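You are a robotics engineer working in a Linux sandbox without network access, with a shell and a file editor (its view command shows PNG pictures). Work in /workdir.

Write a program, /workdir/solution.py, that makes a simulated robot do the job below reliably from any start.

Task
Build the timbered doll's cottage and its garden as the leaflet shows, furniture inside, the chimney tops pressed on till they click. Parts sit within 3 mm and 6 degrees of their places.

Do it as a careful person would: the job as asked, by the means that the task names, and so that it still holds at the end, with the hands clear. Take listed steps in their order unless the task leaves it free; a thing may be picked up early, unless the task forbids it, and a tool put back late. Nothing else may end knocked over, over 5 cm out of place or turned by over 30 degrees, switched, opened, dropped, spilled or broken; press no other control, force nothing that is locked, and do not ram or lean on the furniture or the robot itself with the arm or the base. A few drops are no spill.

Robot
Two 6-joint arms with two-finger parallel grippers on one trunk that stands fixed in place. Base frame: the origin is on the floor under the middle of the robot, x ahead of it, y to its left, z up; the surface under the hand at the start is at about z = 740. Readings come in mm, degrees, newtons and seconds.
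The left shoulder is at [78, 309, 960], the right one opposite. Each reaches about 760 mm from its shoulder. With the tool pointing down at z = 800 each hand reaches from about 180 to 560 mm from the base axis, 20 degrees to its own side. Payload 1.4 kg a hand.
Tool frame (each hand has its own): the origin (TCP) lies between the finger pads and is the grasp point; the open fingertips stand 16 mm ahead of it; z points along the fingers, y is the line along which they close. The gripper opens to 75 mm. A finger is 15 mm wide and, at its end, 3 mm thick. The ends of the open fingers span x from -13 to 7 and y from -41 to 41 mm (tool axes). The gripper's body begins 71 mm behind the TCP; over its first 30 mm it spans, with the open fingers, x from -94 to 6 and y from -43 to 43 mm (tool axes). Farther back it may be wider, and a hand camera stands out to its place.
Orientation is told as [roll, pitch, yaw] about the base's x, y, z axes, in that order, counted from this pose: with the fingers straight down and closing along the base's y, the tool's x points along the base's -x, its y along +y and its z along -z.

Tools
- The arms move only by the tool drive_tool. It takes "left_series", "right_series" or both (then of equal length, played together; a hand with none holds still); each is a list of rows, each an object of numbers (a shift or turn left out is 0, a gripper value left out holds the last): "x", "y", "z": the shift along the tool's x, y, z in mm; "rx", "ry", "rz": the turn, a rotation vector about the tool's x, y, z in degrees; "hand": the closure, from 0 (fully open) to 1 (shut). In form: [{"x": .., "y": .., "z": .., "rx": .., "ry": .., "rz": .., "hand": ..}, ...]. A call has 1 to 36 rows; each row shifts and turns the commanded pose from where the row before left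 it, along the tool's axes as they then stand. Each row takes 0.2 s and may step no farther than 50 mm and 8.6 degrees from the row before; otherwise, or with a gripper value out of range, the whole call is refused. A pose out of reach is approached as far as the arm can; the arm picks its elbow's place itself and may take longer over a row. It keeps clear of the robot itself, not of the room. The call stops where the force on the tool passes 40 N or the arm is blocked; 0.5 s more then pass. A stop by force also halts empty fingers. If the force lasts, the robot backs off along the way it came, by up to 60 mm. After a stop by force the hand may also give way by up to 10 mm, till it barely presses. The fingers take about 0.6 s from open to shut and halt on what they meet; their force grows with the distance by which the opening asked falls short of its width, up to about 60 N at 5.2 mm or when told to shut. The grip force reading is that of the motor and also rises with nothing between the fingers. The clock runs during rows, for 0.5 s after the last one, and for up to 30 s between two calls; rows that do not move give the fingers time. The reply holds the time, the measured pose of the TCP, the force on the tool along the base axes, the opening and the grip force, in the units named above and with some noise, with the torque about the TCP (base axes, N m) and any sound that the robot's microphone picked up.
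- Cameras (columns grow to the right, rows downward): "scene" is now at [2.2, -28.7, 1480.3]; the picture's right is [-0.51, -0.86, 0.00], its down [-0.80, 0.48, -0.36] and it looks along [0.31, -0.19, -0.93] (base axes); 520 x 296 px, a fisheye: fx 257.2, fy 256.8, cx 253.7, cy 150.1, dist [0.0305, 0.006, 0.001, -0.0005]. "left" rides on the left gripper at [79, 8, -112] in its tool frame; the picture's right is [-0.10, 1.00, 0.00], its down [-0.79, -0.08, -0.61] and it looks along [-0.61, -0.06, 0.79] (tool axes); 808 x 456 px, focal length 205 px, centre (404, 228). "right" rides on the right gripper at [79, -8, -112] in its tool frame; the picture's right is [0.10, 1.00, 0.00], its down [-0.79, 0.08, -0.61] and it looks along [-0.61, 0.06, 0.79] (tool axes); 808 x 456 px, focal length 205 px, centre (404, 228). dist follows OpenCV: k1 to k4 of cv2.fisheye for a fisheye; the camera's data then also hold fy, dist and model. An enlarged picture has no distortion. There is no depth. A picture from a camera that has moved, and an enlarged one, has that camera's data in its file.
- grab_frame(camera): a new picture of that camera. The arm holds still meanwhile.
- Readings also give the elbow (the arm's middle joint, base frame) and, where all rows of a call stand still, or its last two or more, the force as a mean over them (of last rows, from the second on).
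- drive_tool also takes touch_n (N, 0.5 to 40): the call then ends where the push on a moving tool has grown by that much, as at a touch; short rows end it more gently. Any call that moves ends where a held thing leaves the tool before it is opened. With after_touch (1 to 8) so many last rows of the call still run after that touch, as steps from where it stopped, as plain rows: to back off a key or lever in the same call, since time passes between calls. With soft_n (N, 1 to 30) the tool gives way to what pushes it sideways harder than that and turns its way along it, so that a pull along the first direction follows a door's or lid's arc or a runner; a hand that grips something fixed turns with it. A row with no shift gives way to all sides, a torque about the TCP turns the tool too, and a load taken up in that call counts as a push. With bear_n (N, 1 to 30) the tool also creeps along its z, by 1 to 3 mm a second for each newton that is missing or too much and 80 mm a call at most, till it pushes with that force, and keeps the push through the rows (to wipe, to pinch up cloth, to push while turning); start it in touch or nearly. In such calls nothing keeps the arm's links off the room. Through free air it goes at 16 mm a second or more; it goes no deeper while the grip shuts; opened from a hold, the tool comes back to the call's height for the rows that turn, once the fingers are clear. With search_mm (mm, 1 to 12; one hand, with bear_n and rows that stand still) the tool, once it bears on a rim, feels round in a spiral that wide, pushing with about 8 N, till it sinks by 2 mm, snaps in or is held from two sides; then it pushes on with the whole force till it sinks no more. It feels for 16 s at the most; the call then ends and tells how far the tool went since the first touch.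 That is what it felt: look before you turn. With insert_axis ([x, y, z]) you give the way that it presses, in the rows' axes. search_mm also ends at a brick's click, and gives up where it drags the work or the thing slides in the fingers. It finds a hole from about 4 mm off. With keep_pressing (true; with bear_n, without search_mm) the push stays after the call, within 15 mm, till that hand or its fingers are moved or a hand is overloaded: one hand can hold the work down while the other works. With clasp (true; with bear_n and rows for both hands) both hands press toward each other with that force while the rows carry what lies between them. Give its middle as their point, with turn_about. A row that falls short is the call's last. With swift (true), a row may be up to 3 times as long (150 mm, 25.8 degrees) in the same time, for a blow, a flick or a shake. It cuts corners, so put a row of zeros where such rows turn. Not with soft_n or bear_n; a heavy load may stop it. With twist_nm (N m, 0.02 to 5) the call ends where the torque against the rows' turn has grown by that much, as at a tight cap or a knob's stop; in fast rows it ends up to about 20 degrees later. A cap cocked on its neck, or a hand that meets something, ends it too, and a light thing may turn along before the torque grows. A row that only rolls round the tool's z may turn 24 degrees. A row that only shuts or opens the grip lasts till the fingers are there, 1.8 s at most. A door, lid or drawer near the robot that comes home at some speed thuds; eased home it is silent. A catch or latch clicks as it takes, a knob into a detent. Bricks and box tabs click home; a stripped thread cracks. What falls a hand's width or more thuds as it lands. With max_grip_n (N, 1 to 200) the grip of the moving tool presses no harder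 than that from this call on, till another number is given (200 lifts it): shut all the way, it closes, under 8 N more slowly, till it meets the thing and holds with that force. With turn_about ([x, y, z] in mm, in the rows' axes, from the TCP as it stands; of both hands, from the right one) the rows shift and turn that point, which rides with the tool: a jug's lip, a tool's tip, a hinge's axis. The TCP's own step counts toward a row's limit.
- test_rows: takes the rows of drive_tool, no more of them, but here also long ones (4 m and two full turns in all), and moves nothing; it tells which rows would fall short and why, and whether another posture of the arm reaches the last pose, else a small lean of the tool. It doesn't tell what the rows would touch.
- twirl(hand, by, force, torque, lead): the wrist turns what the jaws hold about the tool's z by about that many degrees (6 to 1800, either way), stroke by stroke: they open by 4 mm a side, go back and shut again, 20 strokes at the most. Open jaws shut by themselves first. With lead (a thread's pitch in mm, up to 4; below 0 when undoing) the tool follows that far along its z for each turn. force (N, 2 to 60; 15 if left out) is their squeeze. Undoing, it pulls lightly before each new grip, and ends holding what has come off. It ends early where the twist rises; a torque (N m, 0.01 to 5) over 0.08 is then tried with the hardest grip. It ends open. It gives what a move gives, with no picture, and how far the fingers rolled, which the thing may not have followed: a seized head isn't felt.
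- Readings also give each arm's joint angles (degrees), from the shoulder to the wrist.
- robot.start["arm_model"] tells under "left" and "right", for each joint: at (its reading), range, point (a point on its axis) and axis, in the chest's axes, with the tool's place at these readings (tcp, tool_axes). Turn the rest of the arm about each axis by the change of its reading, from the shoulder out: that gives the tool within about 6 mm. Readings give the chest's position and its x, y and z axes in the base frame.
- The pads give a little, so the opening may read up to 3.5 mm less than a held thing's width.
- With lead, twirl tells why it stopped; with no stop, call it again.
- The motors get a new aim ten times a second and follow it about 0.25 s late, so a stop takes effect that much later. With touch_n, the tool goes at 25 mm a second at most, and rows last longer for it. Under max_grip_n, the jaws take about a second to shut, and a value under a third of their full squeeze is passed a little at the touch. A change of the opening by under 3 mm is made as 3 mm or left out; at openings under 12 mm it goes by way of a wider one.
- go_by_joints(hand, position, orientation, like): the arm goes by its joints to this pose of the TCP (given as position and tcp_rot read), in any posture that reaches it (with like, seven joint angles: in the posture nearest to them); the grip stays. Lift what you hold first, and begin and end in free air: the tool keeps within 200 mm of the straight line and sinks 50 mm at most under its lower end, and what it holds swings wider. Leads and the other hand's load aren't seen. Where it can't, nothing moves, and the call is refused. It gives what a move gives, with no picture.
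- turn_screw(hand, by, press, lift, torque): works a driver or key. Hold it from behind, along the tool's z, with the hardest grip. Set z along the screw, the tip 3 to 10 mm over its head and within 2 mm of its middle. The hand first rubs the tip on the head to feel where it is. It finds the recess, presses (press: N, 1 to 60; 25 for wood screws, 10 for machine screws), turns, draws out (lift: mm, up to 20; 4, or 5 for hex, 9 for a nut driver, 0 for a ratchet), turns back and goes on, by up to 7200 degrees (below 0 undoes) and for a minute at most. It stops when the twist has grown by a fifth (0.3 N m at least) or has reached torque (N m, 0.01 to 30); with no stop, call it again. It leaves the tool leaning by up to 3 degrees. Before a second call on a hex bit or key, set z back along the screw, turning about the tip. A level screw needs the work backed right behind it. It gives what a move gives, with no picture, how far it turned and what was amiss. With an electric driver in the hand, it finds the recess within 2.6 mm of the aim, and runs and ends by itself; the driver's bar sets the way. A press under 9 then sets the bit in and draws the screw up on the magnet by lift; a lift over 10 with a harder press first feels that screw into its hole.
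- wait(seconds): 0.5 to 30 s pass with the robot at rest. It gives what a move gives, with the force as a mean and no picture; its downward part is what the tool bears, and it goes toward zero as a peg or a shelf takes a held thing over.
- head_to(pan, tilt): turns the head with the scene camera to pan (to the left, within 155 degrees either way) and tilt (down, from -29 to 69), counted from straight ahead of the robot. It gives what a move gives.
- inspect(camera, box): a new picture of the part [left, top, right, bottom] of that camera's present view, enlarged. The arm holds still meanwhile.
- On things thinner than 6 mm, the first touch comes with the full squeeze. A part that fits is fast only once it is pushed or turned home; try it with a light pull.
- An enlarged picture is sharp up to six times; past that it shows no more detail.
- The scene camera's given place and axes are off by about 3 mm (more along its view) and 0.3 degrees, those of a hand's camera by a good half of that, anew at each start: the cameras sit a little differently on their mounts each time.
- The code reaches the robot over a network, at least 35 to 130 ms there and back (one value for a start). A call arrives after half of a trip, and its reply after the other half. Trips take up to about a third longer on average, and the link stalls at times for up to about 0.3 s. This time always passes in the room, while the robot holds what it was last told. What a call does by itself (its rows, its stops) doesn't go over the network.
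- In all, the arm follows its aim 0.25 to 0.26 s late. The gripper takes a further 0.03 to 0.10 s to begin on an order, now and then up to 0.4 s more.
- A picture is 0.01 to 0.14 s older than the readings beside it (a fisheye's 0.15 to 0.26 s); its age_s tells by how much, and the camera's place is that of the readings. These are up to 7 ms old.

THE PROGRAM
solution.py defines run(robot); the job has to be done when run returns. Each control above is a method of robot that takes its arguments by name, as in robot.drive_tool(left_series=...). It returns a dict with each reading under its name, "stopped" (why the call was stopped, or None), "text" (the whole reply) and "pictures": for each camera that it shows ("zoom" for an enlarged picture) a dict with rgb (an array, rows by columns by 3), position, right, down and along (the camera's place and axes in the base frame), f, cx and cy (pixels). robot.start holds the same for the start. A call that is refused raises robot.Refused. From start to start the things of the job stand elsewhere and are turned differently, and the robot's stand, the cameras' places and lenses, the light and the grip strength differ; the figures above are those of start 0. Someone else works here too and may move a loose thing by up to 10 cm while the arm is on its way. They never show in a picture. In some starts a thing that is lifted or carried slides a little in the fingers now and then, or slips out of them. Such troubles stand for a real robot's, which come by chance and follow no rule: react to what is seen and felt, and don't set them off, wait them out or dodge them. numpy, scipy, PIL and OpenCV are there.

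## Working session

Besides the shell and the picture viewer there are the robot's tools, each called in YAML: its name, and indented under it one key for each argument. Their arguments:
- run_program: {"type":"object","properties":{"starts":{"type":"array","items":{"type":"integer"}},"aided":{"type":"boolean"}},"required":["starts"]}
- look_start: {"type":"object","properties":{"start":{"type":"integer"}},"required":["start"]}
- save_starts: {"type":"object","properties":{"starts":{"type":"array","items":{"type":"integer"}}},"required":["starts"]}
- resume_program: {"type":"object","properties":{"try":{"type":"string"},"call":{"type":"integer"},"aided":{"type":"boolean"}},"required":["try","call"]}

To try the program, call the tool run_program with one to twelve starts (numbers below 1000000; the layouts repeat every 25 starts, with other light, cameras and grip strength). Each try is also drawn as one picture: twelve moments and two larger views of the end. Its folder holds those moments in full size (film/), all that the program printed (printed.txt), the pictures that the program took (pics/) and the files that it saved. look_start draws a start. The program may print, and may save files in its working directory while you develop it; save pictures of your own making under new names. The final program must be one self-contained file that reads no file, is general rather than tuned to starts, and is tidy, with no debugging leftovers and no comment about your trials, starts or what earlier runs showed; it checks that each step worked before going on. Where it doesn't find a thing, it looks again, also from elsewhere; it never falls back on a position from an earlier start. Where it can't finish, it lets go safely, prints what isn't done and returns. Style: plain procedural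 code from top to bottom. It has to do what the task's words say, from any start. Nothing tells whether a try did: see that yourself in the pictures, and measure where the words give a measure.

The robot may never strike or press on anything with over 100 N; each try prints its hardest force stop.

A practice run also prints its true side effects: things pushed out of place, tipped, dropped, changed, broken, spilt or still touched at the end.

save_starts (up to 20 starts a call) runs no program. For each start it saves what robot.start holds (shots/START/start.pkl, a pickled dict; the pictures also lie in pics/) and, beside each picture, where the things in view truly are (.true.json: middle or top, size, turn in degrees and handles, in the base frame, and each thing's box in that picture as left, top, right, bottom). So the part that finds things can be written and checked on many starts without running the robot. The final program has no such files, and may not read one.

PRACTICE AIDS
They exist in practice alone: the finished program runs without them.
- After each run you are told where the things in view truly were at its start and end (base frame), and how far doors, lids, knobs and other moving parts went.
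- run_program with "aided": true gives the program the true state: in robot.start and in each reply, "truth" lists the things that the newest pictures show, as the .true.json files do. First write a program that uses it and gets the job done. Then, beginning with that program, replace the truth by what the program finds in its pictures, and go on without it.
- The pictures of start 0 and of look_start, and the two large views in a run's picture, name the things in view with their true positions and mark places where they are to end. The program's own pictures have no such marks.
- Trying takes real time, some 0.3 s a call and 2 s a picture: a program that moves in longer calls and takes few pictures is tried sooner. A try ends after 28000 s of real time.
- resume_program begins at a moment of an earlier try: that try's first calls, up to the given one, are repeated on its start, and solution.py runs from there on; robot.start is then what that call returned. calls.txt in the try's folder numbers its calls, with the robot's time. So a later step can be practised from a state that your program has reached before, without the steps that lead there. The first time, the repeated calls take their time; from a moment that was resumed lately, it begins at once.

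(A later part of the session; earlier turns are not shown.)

```bash
cd /workdir; cat src/y_run.py src/g_look.py
```

```text
# ---------------------------------------------------------------------------
# The job
# ---------------------------------------------------------------------------

def new_job(robot):
    job = {"robot": robot, "arms": {hand: make_arm(robot.start, hand) for hand in HANDS}, "parts": [], "clicks": 0,
           "dice": np.random.default_rng(0), "eye": np.eye(4), "kit": pose((520, 0, 749))}
    holders = list(HOLDERS)
    for name, goal, depth in STEPS:
        holder = next((holder for holder in holders if holder[0] == name), None)
        job["parts"].append({"kind": name, "goal": goal, "depth": depth, "hand": None, "done": False,
                             "seen at": np.zeros(3), "examined": True, "doubted": False, "clicked": False, "tried": [], "rounds": 0,
                             "T": flat_pose(*holders.pop(holders.index(holder))[1:3]) if holder else None})
    for arm, side in zip(job["arms"].values(), (1, -1)):
        arm["kit"] = inverse(job["kit"])
        arm["park"] = solve_joints(arm, pose((200, 420 * side, 980), turn(Z, 30 * side) @ DOWN))[0]
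    return job


def get_bearings(job):
    """Finds the kit and learns the arms' errors; tells whether the kit was found."""
    for hand, arm in job["arms"].items():
        drive(job, hand, eased(arm, arm["q"], arm["park"], 70))
    if not any(find_kit(job, pan) for pan in (0, -15, 15)):
        return False
    for hand in HANDS:
        calibrate_mount(job, hand)
        attempt(job, calibrate_arm, hand)
        attempt(job, park, hand)
    DEBUG_save(job, "calibrated")
    return True


def recover(job):
    """After a mishap: notes what has slipped from the fingers and frees the hands."""
    for hand, arm in job["arms"].items():
        if arm["held"] and not holds(job, arm["held"]):
            note_free(job, arm["held"], None)
        if room_around(job, hand) < 8:
            get_clear(job, hand)


def attempt(job, step, *arguments):
    """Does a step and returns its result; after a mishap it frees the hands and returns None."""
    try:
        return step(job, *arguments)
    except (Mishap, job["robot"].Refused, ValueError) as mishap:
        DEBUG_trace(mishap)
        print(f"{step.__name__}: {mishap}")
    if step is not recover:
        attempt(job, recover)
    return None


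def advance(job, part):
    """Does the next thing for a part; returns False if there is nothing that can be done."""
    if not part["hand"] and part["T"] is None:
        return survey(job, [part], part["seen at"])
    if not part["hand"] and not part["examined"]:
        examine(job, part)
        part["done"] = is_home(job, part)
    elif needs_pressing(job, part):
        press_home(job, part)
    else:
        leg = next_leg(job, part)
        DEBUG_leg(job, part, leg)
        if leg is None:
            return False
        {"take": take, "table": set_down, "hand": hand_over, "goal": fit_in}[leg["to"]](job, part, leg)
    return True


def put_away(job, part):
    """Puts a held part down wherever there is room for it; if need be, just as it hangs from the fingers."""
    kind, arm, ground = KINDS[part["kind"]], job["arms"][part["hand"]], ground_of(job)
    grounds, hanging = widened(ground), pose(R=DOWN) @ part["in hand"]
    hanging = shifted(hanging, (3 - apply(hanging, kind["skin"])[:, 2].min(initial=-16)) * Z)
    for rests, slants in ((rests_of(kind), SQUARE), (rests_of(kind), PUTTING_SLANTS), ([hanging], SQUARE)):
        legs = [some_of(stances(arm, held_grip(part), variants(kind, place), 40, grounds, slants), 0)
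                for place in resting_places(job, kind, ground, rests)]
        for leg in sorted(legs, key=lambda leg: leg["cost"]):
            if np.isfinite(leg["cost"]) and arm_fits(job, part, part["hand"], leg["tool"]):
                DEBUG(part["kind"], "table (put away)")
                return set_down(job, part, leg, blindly=True)


def build_in(job, part):
    """Works at a part till it is in its place. Where it is stuck, it puts the part down and looks anew."""
    dead_ends = failures = legs = 0
    for _ in range(30):
        went_on = attempt(job, advance, part)
        dead_ends += went_on is False
        failures = 0 if went_on else failures + 1
        legs = legs + 1 if part["hand"] else 0
        if part is not next_part(job) or dead_ends > 2:
            break
        if part["hand"] and (went_on is False or failures > 1 or legs > 5):
            attempt(job, put_away, part)
        elif went_on is False:
            part["examined"] = False
    for _ in range(4):
        if part["hand"]:
            attempt(job, put_away, part)


def next_part(job):
    return next((part for part in job["parts"] if not part["done"]), None)


def build(job):
    attempt(job, survey, missing_parts(job), (0, 500))
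    DEBUG_save(job, "surveyed")
    while (part := next_part(job)) and part["rounds"] < 3:
        part["rounds"] += 1
        build_in(job, part)
        DEBUG_save(job, part["kind"])
        if part["hand"]:
            break
    for hand in HANDS * 2:
        attempt(job, park, hand)


def run(robot):
    job = new_job(robot)
    if attempt(job, get_bearings):
        build(job)
    left = [part["kind"] for part in job["parts"] if not part["done"]]
    print("Not done: " + ", ".join(left) if left else "The cottage and its garden are built.")


# ---------------------------------------------------------------------------
# Looking
# ---------------------------------------------------------------------------

UNSEEN = [(shape([block(TABLE_FRONT, 135, -500, 500, 0, 85, MASK)], 999), np.eye(4))]  # where parts not yet found may be


def scenery(job, without=()):
    """The kit as far as it is known; the fixed bodies come first."""
    return FIXED + part_bodies(job, without)


def robot_masks(job, hands=HANDS):
    return [body for hand in hands for body in arm_bodies(job["arms"][hand])] + [(TRUNK_MASK, inverse(job["kit"]))]


def set_gain(view, bodies):
    """Estimates the picture's brightness and colour cast from the known bodies in it."""
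    pixels = np.mgrid[5:view["size"][0]:18, 5:view["size"][1]:18].reshape(2, -1).T.astype(float)
    depth, colour, normal = cast(bodies + view["masks"], view["T"][:3, 3], rays(view, pixels))
    known = np.isfinite(depth) & (colour[:, 0] > 0)
    if known.sum() > 20:
        view["gain"] = np.median(sample(view, pixels[known]) / lit(colour, normal[:, 2:])[known], axis=0).clip(0.15, 4)


def zoom_box(pixels, size, least):
    """A box of the picture around pixels, shaped like least and no smaller."""
    pixels = np.clip(pixels, 0, size)
    half = np.minimum(np.array(least) / 2 * max(1.0, (np.ptp(pixels, axis=0) / least).max()), size / 2)
    middle = np.clip((pixels.min(0) + pixels.max(0)) / 2, half, size - half)
    return [int(v) for v in np.r_[middle - half, middle + half]]


def hand_picture(job, hand, points=None):
    """A view from a hand's camera, enlarged around points if there are any, as the arm's model places it."""
    arm = job["arms"][hand]
    T = camera_model(arm, arm["q"], arm["errors"])[0]
    if points is None:
        return make_view(job["robot"].grab_frame(camera=hand)["pictures"][hand], T, robot_masks(job))
    wide = dict(arm["lens"], T=T)
    box = zoom_box(project(wide, points)[0], wide["size"], wide["size"] / 6)
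    return make_view(job["robot"].inspect(camera=hand, box=box)["pictures"]["zoom"], T, robot_masks(job))


def look(job, hand, points=None):
    """Takes a view with a hand's camera and places it by the fixed or built-in things in it, which teaches the arm's model.

    From a new place, a whole view goes before an enlarged one.
    """
    arm, whole = job["arms"][hand], points is None
    if whole:
        arm["looked"] = arm["q"]
    elif np.linalg.norm((arm["q"] - arm["looked"]) * LEVERS) > 70:
        look(job, hand)
    view, bodies = hand_picture(job, hand, points), scenery(job)
    H = camera_model(arm, arm["q"], arm["errors"])[1]
    cov = H @ arm["doubt"] @ H.T + MODEL_NOISE
    set_gain(view, bodies)
    blur = view["f"] * (np.sqrt(np.trace(cov[:3, :3])) / 250 + np.sqrt(np.trace(cov[3:, 3:])))
    fits = []
    for search in (int(min(40, 2 * blur)) if blur > 5 else 0, 30)[:1 + whole]:
        if not fits or fits[0][2] < 0.7:
            fits.append(fit([view], bodies, range(len(FIXED)), view["T"], cov + spread(3, 1), True, (8, 5, 3, 2)[not search:], search))
    T, sure, view["found"] = max(fits, key=lambda result: result[2])
    trusted, built = whole, sum(part["done"] for part in job["parts"])
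    if view["found"] <= 0.6 and built:
        fits += [fit([view], bodies, range(len(FIXED) + built), view["T"], cov + spread(2, 0.2), True, (8, 5, 3, 2), search)
                 for search in (0, 30)]
        trusted, (T, sure, view["found"]) = True, max(fits, key=lambda result: result[2])
    DEBUG_look(hand, view, T, sure)
    if view["found"] > 0.55:
        learn_arm(arm, T, sure + MODEL_NOISE, trusted and view["found"] > 0.7)
        expected = camera_model(arm, arm["q"], arm["errors"])[0]
        view["T"] = nudged(T, sure @ np.linalg.solve(sure + H @ arm["doubt"] @ H.T + MODEL_NOISE, twist_between(T, expected)))
        set_gain(view, bodies)
    return view


def fisheye_pixels(picture, points):
    local = apply(inverse(camera_pose(picture)), points)
    radius = np.hypot(local[..., 0], local[..., 1]) + 1e-9
    angle = np.arctan2(radius, local[..., 2])
    bent = angle * (1 + sum(k * angle ** (2 * n + 2) for n, k in enumerate(picture["dist"])))
    return [picture["cx"], picture["cy"]] + local[..., :2] * (bent / radius)[..., None] * [picture["f"], picture["fy"]]


def scene_picture(job, points):
    """An enlarged view of points from the head's camera."""
    wide = job["overview"]
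    pixels = fisheye_pixels(wide, apply(job["kit"] @ inverse(job["eye"]), points))
    box = zoom_box(pixels, np.array(np.shape(wide["rgb"])[1::-1]), (86, 86))
    picture = job["robot"].inspect(camera="scene", box=box)["pictures"]["zoom"]
    view = make_view(picture, job["eye"] @ inverse(job["kit"]) @ camera_pose(picture), [])
    set_gain(view, scenery(job))
    return view


def box_corners(low, high):
    return np.array([(x, y, z) for x in (low[0], high[0]) for y in (low[1], high[1]) for z in (low[2], high[2])], float)


def find_kit(job, pan):
    """Finds the lawn, and by it the kit's frame; tells whether that is sure."""
    robot = job["robot"]
    note_reply(job, robot.head_to(pan=pan, tilt=60))
    job["overview"] = wide = robot.grab_frame(camera="scene")["pictures"]["scene"]
    grid = np.stack(np.meshgrid(np.arange(150, 900, 3.0), np.arange(-500, 500, 3.0), [762.0], indexing="ij"), -1)[:, :, 0]
    plan = cv2.remap(np.asarray(wide["rgb"], np.float32), fisheye_pixels(wide, grid).astype(np.float32), None, cv2.INTER_LINEAR)
    green = np.log(plan[..., 1] + 10) - np.log(plan[..., [0, 2]] + 10).mean(-1)
    lawn = (green > np.median(green) + 0.2).astype(np.float32)
    score = 2 * cv2.boxFilter(lawn, -1, (83, 57), normalize=False) - cv2.boxFilter(lawn, -1, (95, 69), normalize=False)
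    job["kit"] = pose(grid[np.unravel_index(score.argmax(), score.shape)] + [28, 0, -LAWN_Z])
    view = scene_picture(job, box_corners((-200, -180, 0), (70, 180, 70)))
    T, _, found = fit([view], FIXED, range(len(FIXED)), view["T"], spread(15, 1.5), True, (8, 5, 3, 2), 20)
    job["kit"] = job["kit"] @ view["T"] @ inverse(T)
    for arm in job["arms"].values():
        arm["kit"] = inverse(job["kit"])
    DEBUG("kit %.2f" % found, job["kit"][:3, 3])
    return found > 0.4


def view_candidates(arm, target):
    """Tool poses from which the hand's camera sees target above its fingers, and the camera's places."""
    azimuth, elevation, distance, roll = (a.ravel() for a in np.meshgrid(
        np.arange(0, 360, 15), (25, 40, 55, 70, 85), (170, 230, 300, 380), np.arange(0, 360, 30)))
    frames = Rotation.from_euler("ZYZ", np.c_[azimuth, 90 + elevation, roll], degrees=True).as_matrix()
    places = target - frames[:, :, 2] * distance[:, None]
    tools = []
    for raised in (-14, -30):
        cameras = np.tile(np.eye(4), (len(frames), 1, 1))
        cameras[:, :3, :3], cameras[:, :3, 3] = frames @ turn(X, raised), places
        tools.append(cameras @ inverse(mount_of(arm)))
    return np.concatenate(tools), np.tile(places, (2, 1))


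def go_to_view(job, hand, points, dislike, keep_off=(), subject=None):
    """Takes a hand to where its camera sees points; dislike rates directions from them. Tells whether it could."""
    arm, target = job["arms"][hand], points.mean(0)
    tools, places = view_candidates(arm, target)
    q, cost = rough_joints(arm, tools)
    away = np.linalg.norm(places - target, axis=1)
    cost = cost + dislike(unit(places - target)) + (away / 300) ** 2 + np.linalg.norm((q - arm["q"]) * LEVERS, axis=1) / 900
    cost[(tools[:, 2, 3] < 40) | (away < 1.3 * np.ptp(points, axis=0).max())] = np.inf
    around = tuple(np.concatenate(pair) for pair in zip(surroundings(job, hand), obstacles([(AROUND_LEAFLET, np.eye(4)), *keep_off])))
    others = scenery(job, [subject]) + robot_masks(job, [other_hand(hand)])
    options = []
    for k in np.argsort(cost)[:400]:
        if cost[k] == np.inf or options and cost[k] > min(options)[0] or len(options) > 40:
            break
        if arm_clearance(arm, around, q[k], arm["width"], 30, load_of(arm)) >= 25:
            hidden = (1 - cast(others, places[k], points - places[k])[0]) * away[k] > 3
            options.append((cost[k] + 5 * hidden.mean(), k))
    for _, k in sorted(options)[:3]:
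        if plan_path(job, hand, q[k]) is not None:
            travel(job, hand, q[k])
            return True
    return False


def from_direction(direction):
    return lambda directions: 8 * (1 - directions @ unit(direction))


def calibrate_mount(job, hand):
    """Finds how the camera sits on the hand, from the open fingers in its picture."""
    arm = job["arms"][hand]
    fingers = list(zip(FINGER_SHAPES, finger_poses(np.eye(4), arm["width"])))
    view = hand_picture(job, hand, apply(tool_of(arm), box_corners((-10, -50, -25), (10, 50, 22))))
    view.update({"T": arm["mount"], "masks": [(PALM_MASK, np.eye(4))]})
    T, _, found = fit([view], fingers, (0, 1), arm["mount"], spread(2, 0.02), True, (12, 8, 5, 3), 20)
    if found > 0.4:
        arm["mount"] = T
        arm["doubt"][MOUNT, MOUNT] = spread(0.3, 0.17)


def calibrate_arm(job, hand):
    """Looks at the cottage's base from several sides, till the arm's model foretells what is seen."""
    side = 1 if hand == "left" else -1
    base = box_corners((-110, -125, LAWN_Z), (55, 125, LAWN_Z + 5))
    for direction in ((-0.5, 0.3, 1), (-1, 0.2, 0.8), (-0.3, 1, 0.8), (-0.7, -0.3, 1), (-0.7, 0.7, 0.6), (0, 0.3, 1)):
        if go_to_view(job, hand, base, from_direction(np.multiply(direction, (1, side, 1))), UNSEEN):
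            look(job, hand, base)
```

```bash
cd /workdir; cat src/e_route.py src/e_plan.py
```

```text
# ---------------------------------------------------------------------------
# Grips, and routes from where a part is to where it belongs
# ---------------------------------------------------------------------------

GROUND_CORNER, GROUND_SIZE = np.array([-400, -650]), np.array([600, 1300])  # of the height map, in cells of 1 mm
MARGINS, MARGIN_COSTS = (1, 2, 4, 7), np.array([np.inf, 3.0, 1.2, 0.4, 0.0])
# Where the arm cannot reach otherwise, the pads meet a part at a slant: a lean, a skew about the upright, and their cost.
SQUARE, SLANTS = [(0, 0, 0)], sorted(range(-27, 28, 3), key=abs)[1:]
PUTTING_SLANTS = [(lean, 0, 2 + (lean / 8) ** 2) for lean in SLANTS]
TAKING_SLANTS = SQUARE + [(0, skew, 3 + (skew / 10) ** 2) for skew in SLANTS] + [(lean, 0, 7 + (lean / 6) ** 2) for lean in SLANTS]
BACK_OFF, STAND_OFF = 35.0, 65.0  # how far a hand waits from a part that lies, and from one in the other hand
TABLE_COST, HANDOVER_COST = 6.0, 8.0


def backed(tool, distance):
    return tool @ pose(-distance * Z)


def ground_under(bodies, ground):
    """A height map with bodies added."""
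    ground = ground.copy()
    for form, T in bodies:
        corners = apply(T, form["points"])[:, :2] - GROUND_CORNER
        (x0, y0), (x1, y1) = np.clip([corners.min(0), corners.max(0) + 1], 0, GROUND_SIZE).astype(int)
        spots = np.mgrid[x0:x1, y0:y1, :1].reshape(3, -1).T + np.r_[GROUND_CORNER + 0.5, 0]
        tops = 1e5 * (1 - cast([(form, T)], 1e5 * Z, spots - 1e5 * Z)[0])
        ground[x0:x1, y0:y1] = np.maximum(ground[x0:x1, y0:y1], tops.reshape(x1 - x0, y1 - y0))
    return ground


def ground_of(job, without=()):
    if "ground" not in job:
        job["ground"] = ground_under(FIXED + [(LEAFLET, np.eye(4)), (TRUNK, job["arms"]["left"]["kit"])],
                                     np.full(GROUND_SIZE, TABLE_Z, np.float32))
    return ground_under(part_bodies(job, list(without) + [part for part in job["parts"] if part["hand"]]), job["ground"])


def cells_of(points):
    """Where points lie in a flattened height map."""
    x, y = (np.clip(points[..., k] - GROUND_CORNER[k], 0, GROUND_SIZE[k] - 1).astype(np.int32) for k in (0, 1))
    return x * np.int32(GROUND_SIZE[1]) + y


def widened(ground):
    """The height map grown by each of the margins."""
    return [cv2.dilate(ground, cv2.getStructuringElement(cv2.MORPH_ELLIPSE, (2 * r + 1, 2 * r + 1))).ravel() + 0.7 * r - 0.4
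            for r in MARGINS]


def spread_out(poses, points):
    """Points, alike or each pose's own, as all the poses place them."""
    poses = poses.astype(np.float32)
    return points.astype(np.float32) @ np.swapaxes(poses[..., :3, :3], -1, -2) + poses[..., None, :3, 3]


def hand_distance(points, width, slack):
    """How far points in the tool's frame are from a hand that closes to width from slack a side wider."""
    x, y, z = points[..., 0], np.abs(points[..., 1]) - width / 2, points[..., 2]
    heights, rears, thicks = np.array(FINGER)[::-1].T
    finger = np.maximum.reduce([z - 16, x - FINGER_FRONT, 0.7 * (np.interp(z, heights, rears) - x),
                                y - slack - np.interp(z, heights, thicks), 5 * (0.9 - y)])
    palm = np.maximum.reduce([z + 56, np.abs(points[..., 1]) - 50, -102 - x, x - 108, np.minimum(x - 12, z + 96)])
    return np.minimum(finger, palm)


def grips_of(kind, finely=False):
    """All ways to take a kind of part: the tool's poses in its frame, the widths, the costs and the pads' middles."""
    if finely in kind["grips"]:
        return kind["grips"][finely]
    planes, grips, dice = kind["shape"]["planes"], [], np.random.default_rng(0)
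    heights, rears, _ = np.array(FINGER)[::-1].T
    for rank, (axis, bounds) in enumerate(kind["faces"]):
        normal, extent = np.eye(3)[axis], np.ptp(bounds, axis=1)
        width, narrow = extent[axis], np.delete(extent, axis).min() < 14
        ticks = [[b.mean()] if k == axis else np.arange(b[0] + 0.75, b[1], 1.5) for k, b in enumerate(bounds)]
        face = np.stack(np.meshgrid(*ticks), -1).reshape(-1, 3)
        for side in (1, -1):
            surface = face + side * normal * (width / 2 - 0.2)
            face = face[(surface @ planes[..., :3].transpose(0, 2, 1) + planes[:, None, :, 3]).max(2).min(0) < 0.8]
        pitch = np.clip(extent / 8, 3, 12)
        spots = np.unique(np.round((face - bounds.mean(1)) / pitch), axis=0) * pitch + bounds.mean(1)
        for angle in range(0, 360, 5 if finely else 10) if kind["turns"] or axis < 2 else (0,):
            for side in (1, -1):
                z = turn(normal, angle) @ np.roll(normal, 1)
                R = np.column_stack([np.cross(side * normal, z), side * normal, z])
                tips = np.concatenate([spots - ahead * z for ahead in ((9, 12, 14.5) if narrow else (9,))])
                x, _, depth = np.moveaxis((face - tips[:, None]) @ R, -1, 0)
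                inset = np.minimum.reduce([16 - depth, depth + 17, FINGER_FRONT - x, 0.7 * (x - np.interp(depth, heights, rears))])
                weight = np.clip(inset / 4, 0, 1)
                keep = (weight.sum(1) > 1) & (depth.min(1) > -45)
                weight, tips, swallowed = weight[keep], tips[keep], -depth[keep].min(1)
                area = weight.sum(1)
                pad = weight @ face / area[:, None]
                span = weight @ (face ** 2).sum(1) / area - (pad ** 2).sum(1)
                cost = (12 / (span + 1) + 8 / (area + 1) + np.linalg.norm((pad - kind["middle"])[:, :2], axis=1) / 18
                        + np.maximum(0, swallowed - 5) / 40)
                G = np.tile(pose(R=R), (len(tips), 1, 1))
                G[:, :3, 3] = tips
                room = hand_distance((kind["skin"] - tips[:, None]) @ R, width, 6).min(1, initial=9)
                cost = cost + np.clip((3 - room) / 1.5, 0, None) ** 2
                keep = np.flatnonzero((room > 0.9) & (cost < 14))
                most = 45 if finely else 7 if z[2] > 0.2 else 12 if rank and kind["turns"] else 45
                keep = keep[np.argsort(cost[keep] + dice.random(len(keep)))[:most]]
                grips.append((G[keep], np.full(len(keep), width), cost[keep], pad[keep]))
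    kind["grips"][finely] = dict(zip(("G", "width", "cost", "pad"), (np.concatenate(column) for column in zip(*grips))))
    return kind["grips"][finely]


def variants(kind, T):
    """The poses that put a part where T does."""
    return np.array([T @ flat_pose(0, 0, 0, angle) for angle in kind["turns"] or range(0, 360, 15)])


def slanted(tools, pads, lean, skew):
    """Tool poses turned about the pads, so that the line they close along is out of level, or swung round."""
    R = Rotation.from_rotvec(np.radians(lean * unit(np.cross(tools[:, :3, 1], Z)) + skew * Z)).as_matrix()
    tools = tools.copy()
    tools[:, :3, :3], tools[:, :3, 3] = R @ tools[:, :3, :3], pads + np.einsum("ijk,ik->ij", R, tools[:, :3, 3] - pads)
    return tools


def reach_costs(arm, tools, rise):
    """What speaks against tool poses for the arm itself, which also has to rise and back off from them."""
    cost = np.full(len(tools), np.inf)
    k = np.flatnonzero((tools[:, 2, 2] < 0.2) & (np.abs(tools[:, 2, 1]) < 0.55) & ((tools[:, 2] @ HAND_CORNERS.T).min(1) > TABLE_Z))
    cost[k] = (np.arccos(np.clip(-tools[k, 2, 2], -1, 1)) / 0.9) ** 2 + 4 * tools[k, 2, 1] ** 2
    for before, after in ((0, 0), (rise, 0), (0, -BACK_OFF)):
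        cost[k] += rough_joints(arm, pose(before * Z) @ tools[k] @ pose(after * Z))[1] / 3
        k = k[np.isfinite(cost[k])]
    return cost


def trunk_room(aims, widths):
    """How far hands at reckoned poses are from the robot's platform and the feet of its arms, up to 50."""
    room, near = np.full(len(aims), 50.0), np.flatnonzero((aims[:, 0, 3] < 400) & (aims[:, 2, 3] < 1150))
    for some in np.array_split(near, len(near) // 300 + 1):
        x, y, z = np.moveaxis(spread_out(aims[some], HAND_HULL + HULL_OPENS * widths[some, None, None]), -1, 0)
        for beside, above in ((x - 160, np.maximum(z - 842, 785 - z)), (np.hypot(x - 60, np.abs(y) - 300) - 48, z - 985)):
            apart = np.where((beside > 0) & (above > 0), np.hypot(beside, above), np.maximum(beside, above))
            room[some] = np.minimum(room[some], apart.min(1))
    return room


def trunk_costs(arm, tools, widths):
    """What speaks against tool poses that the robot will hardly let its hand take, or come to."""
    rooms = [trunk_room(reckoned(arm, rough_joints(arm, backed(tools, back))[0] + SHOULDER_FRICTION), widths + 12) + back / 8
             for back in (0, BACK_OFF)]
    return np.where(np.minimum(*rooms) > 2, np.clip((15 - np.minimum(*rooms)) / 3.5, 0, None) ** 2, np.inf)


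def room_costs(tools, widths, grounds):
    """What speaks against tool poses in a height map's surroundings. The palm has to keep the widest margin."""
    def margins_kept(tools, points, grounds):
        placed = spread_out(tools, points)
        cells = cells_of(placed)
        return sum((placed[..., 2] > ground[cells]).all(1) for ground in grounds)

    cost, k = np.full(len(tools), np.inf), np.flatnonzero(margins_kept(tools, PALM_SWEEP, grounds[-1:]))
    fingers = FINGER_SWEEP + np.sign(FINGER_SWEEP[:, 1:2]) * widths[k, None, None] / 2 * Y
    cost[k] = MARGIN_COSTS[margins_kept(tools[k], fingers, grounds)]
    return cost


def stances(arm, grips, poses, rise, grounds=None, slants=SQUARE):
    """For each grip the least cost of holding a part at one of the poses, which pose that is, and the pads' slant."""
    square = (poses[None] @ grips["G"][:, None]).reshape(-1, 4, 4)
    pads, widths = spread_out(poses, grips["pad"]).transpose(1, 0, 2).reshape(-1, 3), np.repeat(grips["width"], len(poses))
    tools, cost, slant = square.copy(), np.full(len(square), np.inf), np.zeros((len(square), 2))
    k = np.flatnonzero(square[:, 2, 2] < 0.2)
    for lean, skew, extra in slants:
        k = k[(cost[k] > extra + 4) & (np.abs(square[k, 2, 1]) < (0.1 if extra else 0.55))]
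        if len(k):
            tried = slanted(square[k], pads[k], lean, skew)
            # Skewed fingers that lie flat would squeeze a part out over their edges.
            costs = reach_costs(arm, tried, rise) + extra + (skew / 6) ** 2 * (1 / (tried[:, 2, 2] ** 2 + 0.01) - 0.99)
            if grounds is not None:
                hopeful = np.flatnonzero(costs < cost[k])
                for some in np.array_split(hopeful, len(hopeful) // 500 + 1):
                    costs[some] += room_costs(tried[some], widths[k[some]], grounds)
                hopeful = np.flatnonzero(costs < cost[k])
                if len(hopeful):
                    costs[hopeful] += trunk_costs(arm, tried[hopeful], widths[k[hopeful]])
            better = costs < cost[k]
            cost[k[better]], tools[k[better]], slant[k[better]] = costs[better], tried[better], (lean, skew)
    which = cost.reshape(-1, len(poses)).argmin(1)
    best = np.arange(len(which)) * len(poses) + which
    return {"cost": cost[best], "T": poses[which], "lean": slant[best, 0], "skew": slant[best, 1], "tool": tools[best]}


def goal_stances(job, part, arm, grips, grounds):
    """Stances at a part's goal. A panel may be let go part way down its grooves, or leaning in their mouths."""
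    kind, depth, best = KINDS[part["kind"]], part["depth"], None
    ways = [(depth, SQUARE, 0), (25, SQUARE, 1.5), (8, PUTTING_SLANTS, 1.5)][:3 if depth > 25 else 1]
    for sunk, slants, extra in ways:
        if best is None or (best["cost"] + grips["cost"]).min() > extra + 2:
            way = stances(arm, grips, variants(kind, shifted(goal_of(job, part), (depth - sunk) * Z)), sunk + 16, grounds, slants)
            blind = 4 * np.clip(way["tool"][:, 2, :3] @ arm["mount"][:3, 2] + 0.35, 0, None)
            way.update(cost=way["cost"] + extra + blind + bad_luck(part, arm["hand"], way["tool"]), sunk=np.full(len(blind), sunk))
            if best is not None:
                kept = best["cost"] <= way["cost"]
                for name in way:
                    way[name][kept] = best[name][kept]
            best = way
    return best


def resting_places(job, kind, ground, rests):
    """Free places on the mat or beside it where a part can be put down in one of the rests."""
    dice, count = job["dice"], 2500
    middle = (job["arms"]["left"]["kit"] @ [380, 0, 0, 1])[:2]
    spots = dice.uniform((MAT_BOX[0], -520), (MAT_BOX[1], 520), (count, 2))
    on_mat = ground.ravel()[cells_of(spots)] > TABLE_Z / 2
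    poses = np.array([flat_pose(*spot, TABLE_Z * (not high), dice.uniform(0, 360)) @ rests[dice.integers(len(rests))]
                      for spot, high in zip(spots, on_mat)])
    cells = cells_of(spread_out(poses, kind["skin"][::1 + len(kind["skin"]) // 300]))
    room = np.where(on_mat, *(cv2.distanceTransform(np.uint8(np.abs(ground - level) < 0.5), cv2.DIST_L2, 3).ravel()[cells].min(1)
                              for level in (0, TABLE_Z)))
    order = np.argsort(np.linalg.norm(spots - middle, axis=1) / 12 - np.minimum(room, 30) + dice.uniform(0, 12, count))
    return poses[order[room[order] > 6][:70]]


def handover_costs(kind, grips):
    """For each pair of grips, what speaks against two hands having them at once, and the part's turn between them."""
    turns = np.array([flat_pose(0, 0, 0, angle) for angle in kind["turns"] or (0, 90, 180, 270)])
    between = np.linalg.inv(grips["G"])[:, None, None] @ turns[None, None] @ grips["G"][None, :, None]
    room = np.full(between.shape[:3], -1.0)
    a, b, c = np.nonzero(between[..., 2, 2] < 0.5)
    for some in np.array_split(np.arange(len(a)), len(a) // 2000 + 1):
        points = HAND_OUTLINE + np.sign(HAND_OUTLINE[:, 1:2]) * (grips["width"][b[some], None, None] / 2) * Y
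        room[a[some], b[some], c[some]] = hand_distance(spread_out(between[a[some], b[some], c[some]], points),
                                                        grips["width"][a[some], None], 6).min(1)
    room = np.minimum(room, room.transpose(1, 0, 2)[..., -np.arange(len(turns))])
    cost = np.where(room > 3, np.clip((9 - room) / 4, 0, None) ** 2, np.inf)
    return cost.min(2), turns[cost.argmin(2)]


def meeting_pose(job, giver, given, taken, width):
    """A pose in the air at which a part can pass from one grip to another that is so wide, or None."""
    arms = job["arms"][giver], job["arms"][other_hand(giver)]
    poses = np.tile(np.eye(4), (4000, 1, 1))
    poses[:, :3, :3] = Rotation.from_quat(job["dice"].normal(size=(len(poses), 4))).as_matrix()
    poses[:, :3, 3] = apply(arms[0]["kit"], job["dice"].uniform((330, -120, 930), (480, 120, 1050), (len(poses), 3)))
    cost = sum(rough_joints(arm, poses @ backed(G, back))[1] / 2 + (poses @ G)[:, 2, 2] / 2
               for arm, G in zip(arms, (given, taken)) for back in (0, STAND_OFF))
    arounds = [surroundings(job, arm["hand"], other_arm=False) for arm in arms]
    for k in np.argsort(cost)[:25]:
        if np.isfinite(cost[k]):
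            q = [joints_for(arm, poses[k] @ G) for arm, G in zip(arms, (given, taken))]
            giving, waiting = arm_bodies(arms[0], q[0]), joints_for(arms[1], poses[k] @ backed(taken, STAND_OFF))
            if (all(arm_clearance(arm, around, angles, 30, 30) >= 25 for arm, around, angles in zip(arms, arounds, q))
                    and arm_clearance(arms[1], obstacles(giving[3:]), q[1], 30, 20) >= 15
                    and arm_clearance(arms[1], arounds[1], waiting, width + 12, 20) >= 15
                    and arm_clearance(arms[1], obstacles(giving), waiting, width + 12, 20) >= 8):
                return poses[k]
    return None


def some_of(grips, k):
    return {name: column[k] for name, column in grips.items()}


def held_grip(part):
    return {"G": inverse(part["in hand"])[None], "width": np.array([part["width"]]), "cost": np.zeros(1), "pad": part["pad"][None]}


def rise_at(part, T):
    """How far a part at T has to be lifted to be well free."""
    return 12 + (part["depth"] if gap(T, part["goal"])[0] < part["depth"] + 5 else 13)


def arm_fits(job, part, hand, tool):
    """Whether the arm's links are clear with its tool there."""
    arm = job["arms"][hand]
    T, P, A, _ = true_chain(arm, joints_for(arm, tool), np.zeros(6))
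    around = surroundings(job, hand, [part], other_arm=False)
    return all(clearance(around, apply(L, link), 15) > 12 for L, link in zip(link_poses(T, P, A), LINK_SKINS))


def bad_luck(part, hand, tools):
    """What speaks against tool poses that are like those which have been tried before."""
    cost = np.zeros(len(tools))
    for tried_hand, tried in part["tried"]:
        unlike = np.linalg.norm(tools[:, :3, 3] - tried[:3, 3], axis=1) / 15 + np.linalg.norm(tools[:, :3, :3] - tried[:3, :3], axis=(1, 2))
        cost += 1.5 * np.clip(1 - unlike, 0, 1) * (tried_hand == hand)
    return cost


def next_leg(job, part):
    """The best next thing to do with a part: to "take" it, or else to bring it to the "goal", "table" or other "hand"."""
    for thorough, finely in ((False, False), (True, False), (True, False), (True, True)):
        leg = plan_route(job, part, grips_of(KINDS[part["kind"]], finely), thorough)
        if leg:
            return leg
        if thorough and not part["hand"] and not KINDS[part["kind"]]["turns"]:
            part["T"] = part["T"] @ flat_pose(0, 0, 0, 5)
    return None


def plan_route(job, part, grips, thorough):
    """The first leg of the cheapest route. Changes of grip are weighed if they promise much, or if asked to be thorough."""
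    kind, arms = KINDS[part["kind"]], [job["arms"][hand] for hand in HANDS]
    ground = ground_of(job, [part])
    grounds = widened(ground)

    def at_goal(grips):
        return [goal_stances(job, part, arm, grips, grounds) for arm in arms]

    if part["hand"]:
        held = held_grip(part)
        ends = at_goal(held)
        h = HANDS.index(part["hand"])
        if ends[h]["cost"][0] < part["expected"] + 2 and arm_fits(job, part, HANDS[h], ends[h]["tool"][0]):
            return dict(some_of(ends[h], 0), to="goal")
        grips = {name: np.concatenate([held[name], grips[name]]) for name in grips}
        start = np.full((2, len(grips["G"])), np.inf)
        start[h, 0] = 0
    else:
        picks = [stances(arm, grips, variants(kind, part["T"]), rise_at(part, part["T"]), grounds, TAKING_SLANTS) for arm in arms]
        # A light grip with slanted pads lifts a part straight only from over its middle.
        aside = np.linalg.norm((grips["pad"] - kind["middle"]) @ part["T"][:2, :3].T, axis=1)
        start = grips["cost"] + [pick["cost"] + aside * (pick["lean"] != 0) / 4 + aside * (pick["skew"] != 0) / 12
                                 + bad_luck(part, hand, pick["tool"]) for hand, pick in zip(HANDS, picks)]
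    ends = at_goal(grips)
    end = np.array([stance["cost"] for stance in ends])
    places, table, pair, few = [], np.zeros((0,) + end.shape), np.zeros((0, 0)), np.zeros(0, int)
    if np.isinf(start).all():
        return None
    if thorough or not (start + end).min() < start.min() + (end + grips["cost"]).min() + TABLE_COST:
        noise = job["dice"].exponential(1.5, end.shape[1])
        ranked = [np.argsort(cost + noise)[:np.isfinite(cost).sum()] for cost in [*start, *(end + grips["cost"])]]
        many, few = (np.unique(np.concatenate([order[:count] for order in ranked])) for count in (200, 45))
        rests = [rest for rest in rests_of(kind, 0.25) if rest[2, 3] + kind["middle"] @ rest[2, :3] > 4]
        places = resting_places(job, kind, ground, rests) if rests else []
        table = np.full((len(places),) + end.shape, np.inf)
        for m, place in enumerate(places):
            for h, arm in enumerate(arms):
                table[m, h, many] = stances(arm, some_of(grips, many), variants(kind, place)[::1 + 2 * (not kind["turns"])], 40)["cost"]
        pair, pair_turns = handover_costs(kind, some_of(grips, few))
    checked = {}
    for _ in range(400):
        to_go = end
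        for _ in range(2):
            onward = to_go + grips["cost"]
            by_table = table + (table + onward).min((1, 2), keepdims=True) + TABLE_COST
            by_hand = np.full(end.shape + (len(few),), np.inf)
            by_hand[:, few] = pair + onward[::-1, None, few] + HANDOVER_COST
            options = np.array([end, by_table.min(0, initial=np.inf), by_hand.min(2, initial=np.inf)])
            to_go = options.min(0)
        h, g = np.unravel_index((start + to_go).argmin(), end.shape)
        if np.isinf(start[h, g] + to_go[h, g]):
            break
        way = options[:, h, g].argmin()
        if way == 0:
            leg = dict(some_of(ends[h], g), to="goal")
            if not arm_fits(job, part, HANDS[h], leg["tool"]):
                end[h, g] = np.inf
                continue
        elif way == 1:
            m = by_table[:, h, g].argmin()
            if m not in checked:
                checked[m] = [stances(arm, some_of(grips, many), variants(kind, places[m]), 40, grounds) for arm in arms]
                table[m][:, many] = [stance["cost"] for stance in checked[m]]
                continue
            leg = dict(some_of(checked[m][h], np.searchsorted(many, g)), to="table")
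            if not arm_fits(job, part, HANDS[h], leg["tool"]):
                table[m, h, g] = np.inf
                continue
        else:
            a, b = np.searchsorted(few, g), by_hand[h, g].argmin()
            leg = dict(some_of(grips, few[b]), to="hand", turn=pair_turns[a, b], expected=end[1 - h, few[b]])
            leg["T"] = meeting_pose(job, HANDS[h], grips["G"][g], leg["turn"] @ leg["G"], leg["width"])
            if leg["T"] is None:
                pair[a, b] = np.inf
                continue
        if part["hand"]:
            return leg
        if arm_fits(job, part, HANDS[h], picks[h]["tool"][g]):
            return {**some_of(picks[h], g), **some_of(grips, g), "to": "take", "hand": HANDS[h], "then": leg,
                    "total": start[h, g] + to_go[h, g], "expected": end[h, g] if way == 0 else -np.inf}
        start[h, g] = np.inf
    return None


# ---------------------------------------------------------------------------
# Planning: clearances, paths and grips
# ---------------------------------------------------------------------------

TRAVEL_ROOM = 14.0  # what a travelling arm keeps clear, as it trails its command
LEVERS = np.radians([700, 700, 480, 300, 230, 170.0])  # millimetres per degree of each joint, at the most


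def other_hand(hand):
    return HANDS[1 - HANDS.index(hand)]


def link_poses(T, points, axes):
    ends = [points[1], points[2], points[3], apply(T, WRIST)]
    along = [unit(b - a) for a, b in zip(ends, ends[1:])]
    return [pose(a, np.column_stack([np.cross(axes[2], z), axes[2], z])) for a, z in zip(ends, along)]


def finger_poses(T, width):
    return [T @ pose((0, side * max(width, 0) / 2, 0)) for side in (-1, 1)]


def arm_bodies(arm, q=None):
    T, P, A, _ = true_chain(arm, arm["q"] if q is None else q, arm["lean"])
    return ([(PALM_MASK, T)] + list(zip(FINGER_MASKS, finger_poses(T, arm["width"])))
            + list(zip(LINK_MASKS, link_poses(T, P, A))))


def part_pose(job, part):
    return tool_of(job["arms"][part["hand"]]) @ part["in hand"] if part["hand"] else part["T"]


def goal_of(job, part):
    """Where a part belongs, given how the part that takes it has come to sit."""
    if part["kind"] not in BEARERS:
        return part["goal"]
    bearer = bearer_of(job, part)
    nominal = min(variants(KINDS[bearer["kind"]], bearer["goal"]), key=lambda T: gap(T, bearer["T"])[1])
    return bearer["T"] @ inverse(nominal) @ part["goal"]


def bearer_of(job, part):
    return next((other for other in job["parts"] if other["kind"] == BEARERS.get(part["kind"])), None)


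def part_bodies(job, without=()):
    """The parts that are known to be somewhere; those that are built in come first."""
    return [(KINDS[part["kind"]]["shape"], part_pose(job, part)) for part in sorted(job["parts"], key=lambda part: not part["done"])
            if (part["hand"] or part["T"] is not None) and not any(part is other for other in without)]


def obstacles(bodies):
    """The planes and bounding boxes of all solids of bodies, in the kit's frame."""
    planes, low, high = [], [], []
    for form, T in bodies:
        planes.append(form["planes"] @ inverse(T))
        middle, half = apply(T, (form["low"] + form["high"]) / 2), (form["high"] - form["low"]) / 2 @ np.abs(T[:3, :3].T)
        low.append(middle - half)
        high.append(middle + half)
    return np.concatenate(planes), np.concatenate(low), np.concatenate(high)


def surroundings(job, hand, without=(), other_arm=True):
    """What an arm and its load have to keep clear of."""
    arm = job["arms"][hand]
    return obstacles(FIXED + [(ROOM, np.eye(4)), (TRUNK, arm["kit"])] + part_bodies(job, [arm["held"], *without])
                     + arm_bodies(job["arms"][other_hand(hand)]) * other_arm)


def clearance(around, points, limit):
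    """The least distance from points to the obstacles, up to limit; negative inside of them."""
    planes, low, high = around
    near = np.flatnonzero((low < points.max(0) + limit).all(1) & (high > points.min(0) - limit).all(1))
    apart = 0.0
    for k in range(3):
        apart = apart + np.maximum(np.maximum(low[near, k] - points[:, k, None], points[:, k, None] - high[near, k]), 0) ** 2
    i, j = np.nonzero(apart < limit ** 2)
    if not len(i):
        return limit
    distance = (np.einsum("ijk,ik->ij", planes[near[j], :, :3], points[i]) + planes[near[j], :, 3]).max(1)
    return min(limit, np.where(apart[i, j] > 0, np.maximum(distance, np.sqrt(apart[i, j])), distance).min())


def finger_points(T, width, finger=FINGER_SKIN):
    points = finger + [0, width / 2, 0]
    return apply(T, np.r_[points, points * [1, -1, 1]])


def arm_clearance(arm, around, q, width, limit, load=None):
    """How clear the arm is at the angles q; its palm and links are given some room of their own."""
    T, P, A, _ = true_chain(arm, q, np.zeros(6))
    least = clearance(around, finger_points(T, width), limit)
    if load is not None:
        least = clearance(around, apply(T, load), max(least, 0.1)) if least > 0 else least
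    for points in [apply(T, PALM_SKIN)] + [apply(L, link) for L, link in zip(link_poses(T, P, A), LINK_SKINS)]:
        if least > 0:
            least = min(least, clearance(around, points, least + 5) - 5)
    return least


def load_of(arm):
    part = arm["held"]
    return apply(part["in hand"], KINDS[part["kind"]]["skin"]) if part else None


def way_is_clear(room_at, a, b):
    """Walks from the angles a to b in steps that the clearance found allows."""
    length, done = np.linalg.norm((b - a) * LEVERS) + 1e-6, 0.0
    while done < 1:
        room = room_at(a + (b - a) * done)
        if room < 0:
            return False
        done += (room + 7) / length
    return True


def plan_path(job, hand, goal):
    """Joint angles to pass on the way to goal, or None."""
    arm, around = job["arms"][hand], surroundings(job, hand)
    start, load = arm["q"], load_of(arm)
    ends = [min(TRAVEL_ROOM, arm_clearance(arm, around, q, arm["width"], TRAVEL_ROOM, load) - 1) for q in (start, goal)]

    def room_at(q):
        needed = min(end + 0.25 * np.linalg.norm((q - at) * LEVERS) for end, at in zip(ends, (start, goal)))
        return arm_clearance(arm, around, q, arm["width"], 36, load) - min(needed, TRAVEL_ROOM)

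    if ends[1] < 0:
        return None
    if way_is_clear(room_at, start, goal):
        return [goal]
    low, high = arm["range"][:, 0] + 8, arm["range"][:, 1] - 8
    low[2], low[4], high[4] = STRAIGHT_ELBOW + 8, 20, 160
    trees = [[(start, [])], [(goal, [])]]
    for attempt in range(400):
        mine, theirs = trees[attempt % 2], trees[1 - attempt % 2]
        q, trail = mine[job["dice"].integers(len(mine))]
        lift = np.array([0, -1.0, 0.3, 0.7, 0, 0]) * job["dice"].uniform(4, 30)
        new = np.clip(q + lift + job["dice"].normal(0, min(2 + attempt / 4, 22), 6), low, high)
        if room_at(new) < 0 or not way_is_clear(room_at, q, new):
            continue
        mine.append((new, trail + [q]))
        for there, rest in sorted(theirs, key=lambda node: np.linalg.norm((node[0] - new) * LEVERS))[:2]:
            if way_is_clear(room_at, new, there):
                path = trail + [q, new, there] + rest[::-1]
                return (path[::-1] if attempt % 2 else path)[1:]
    return None
```

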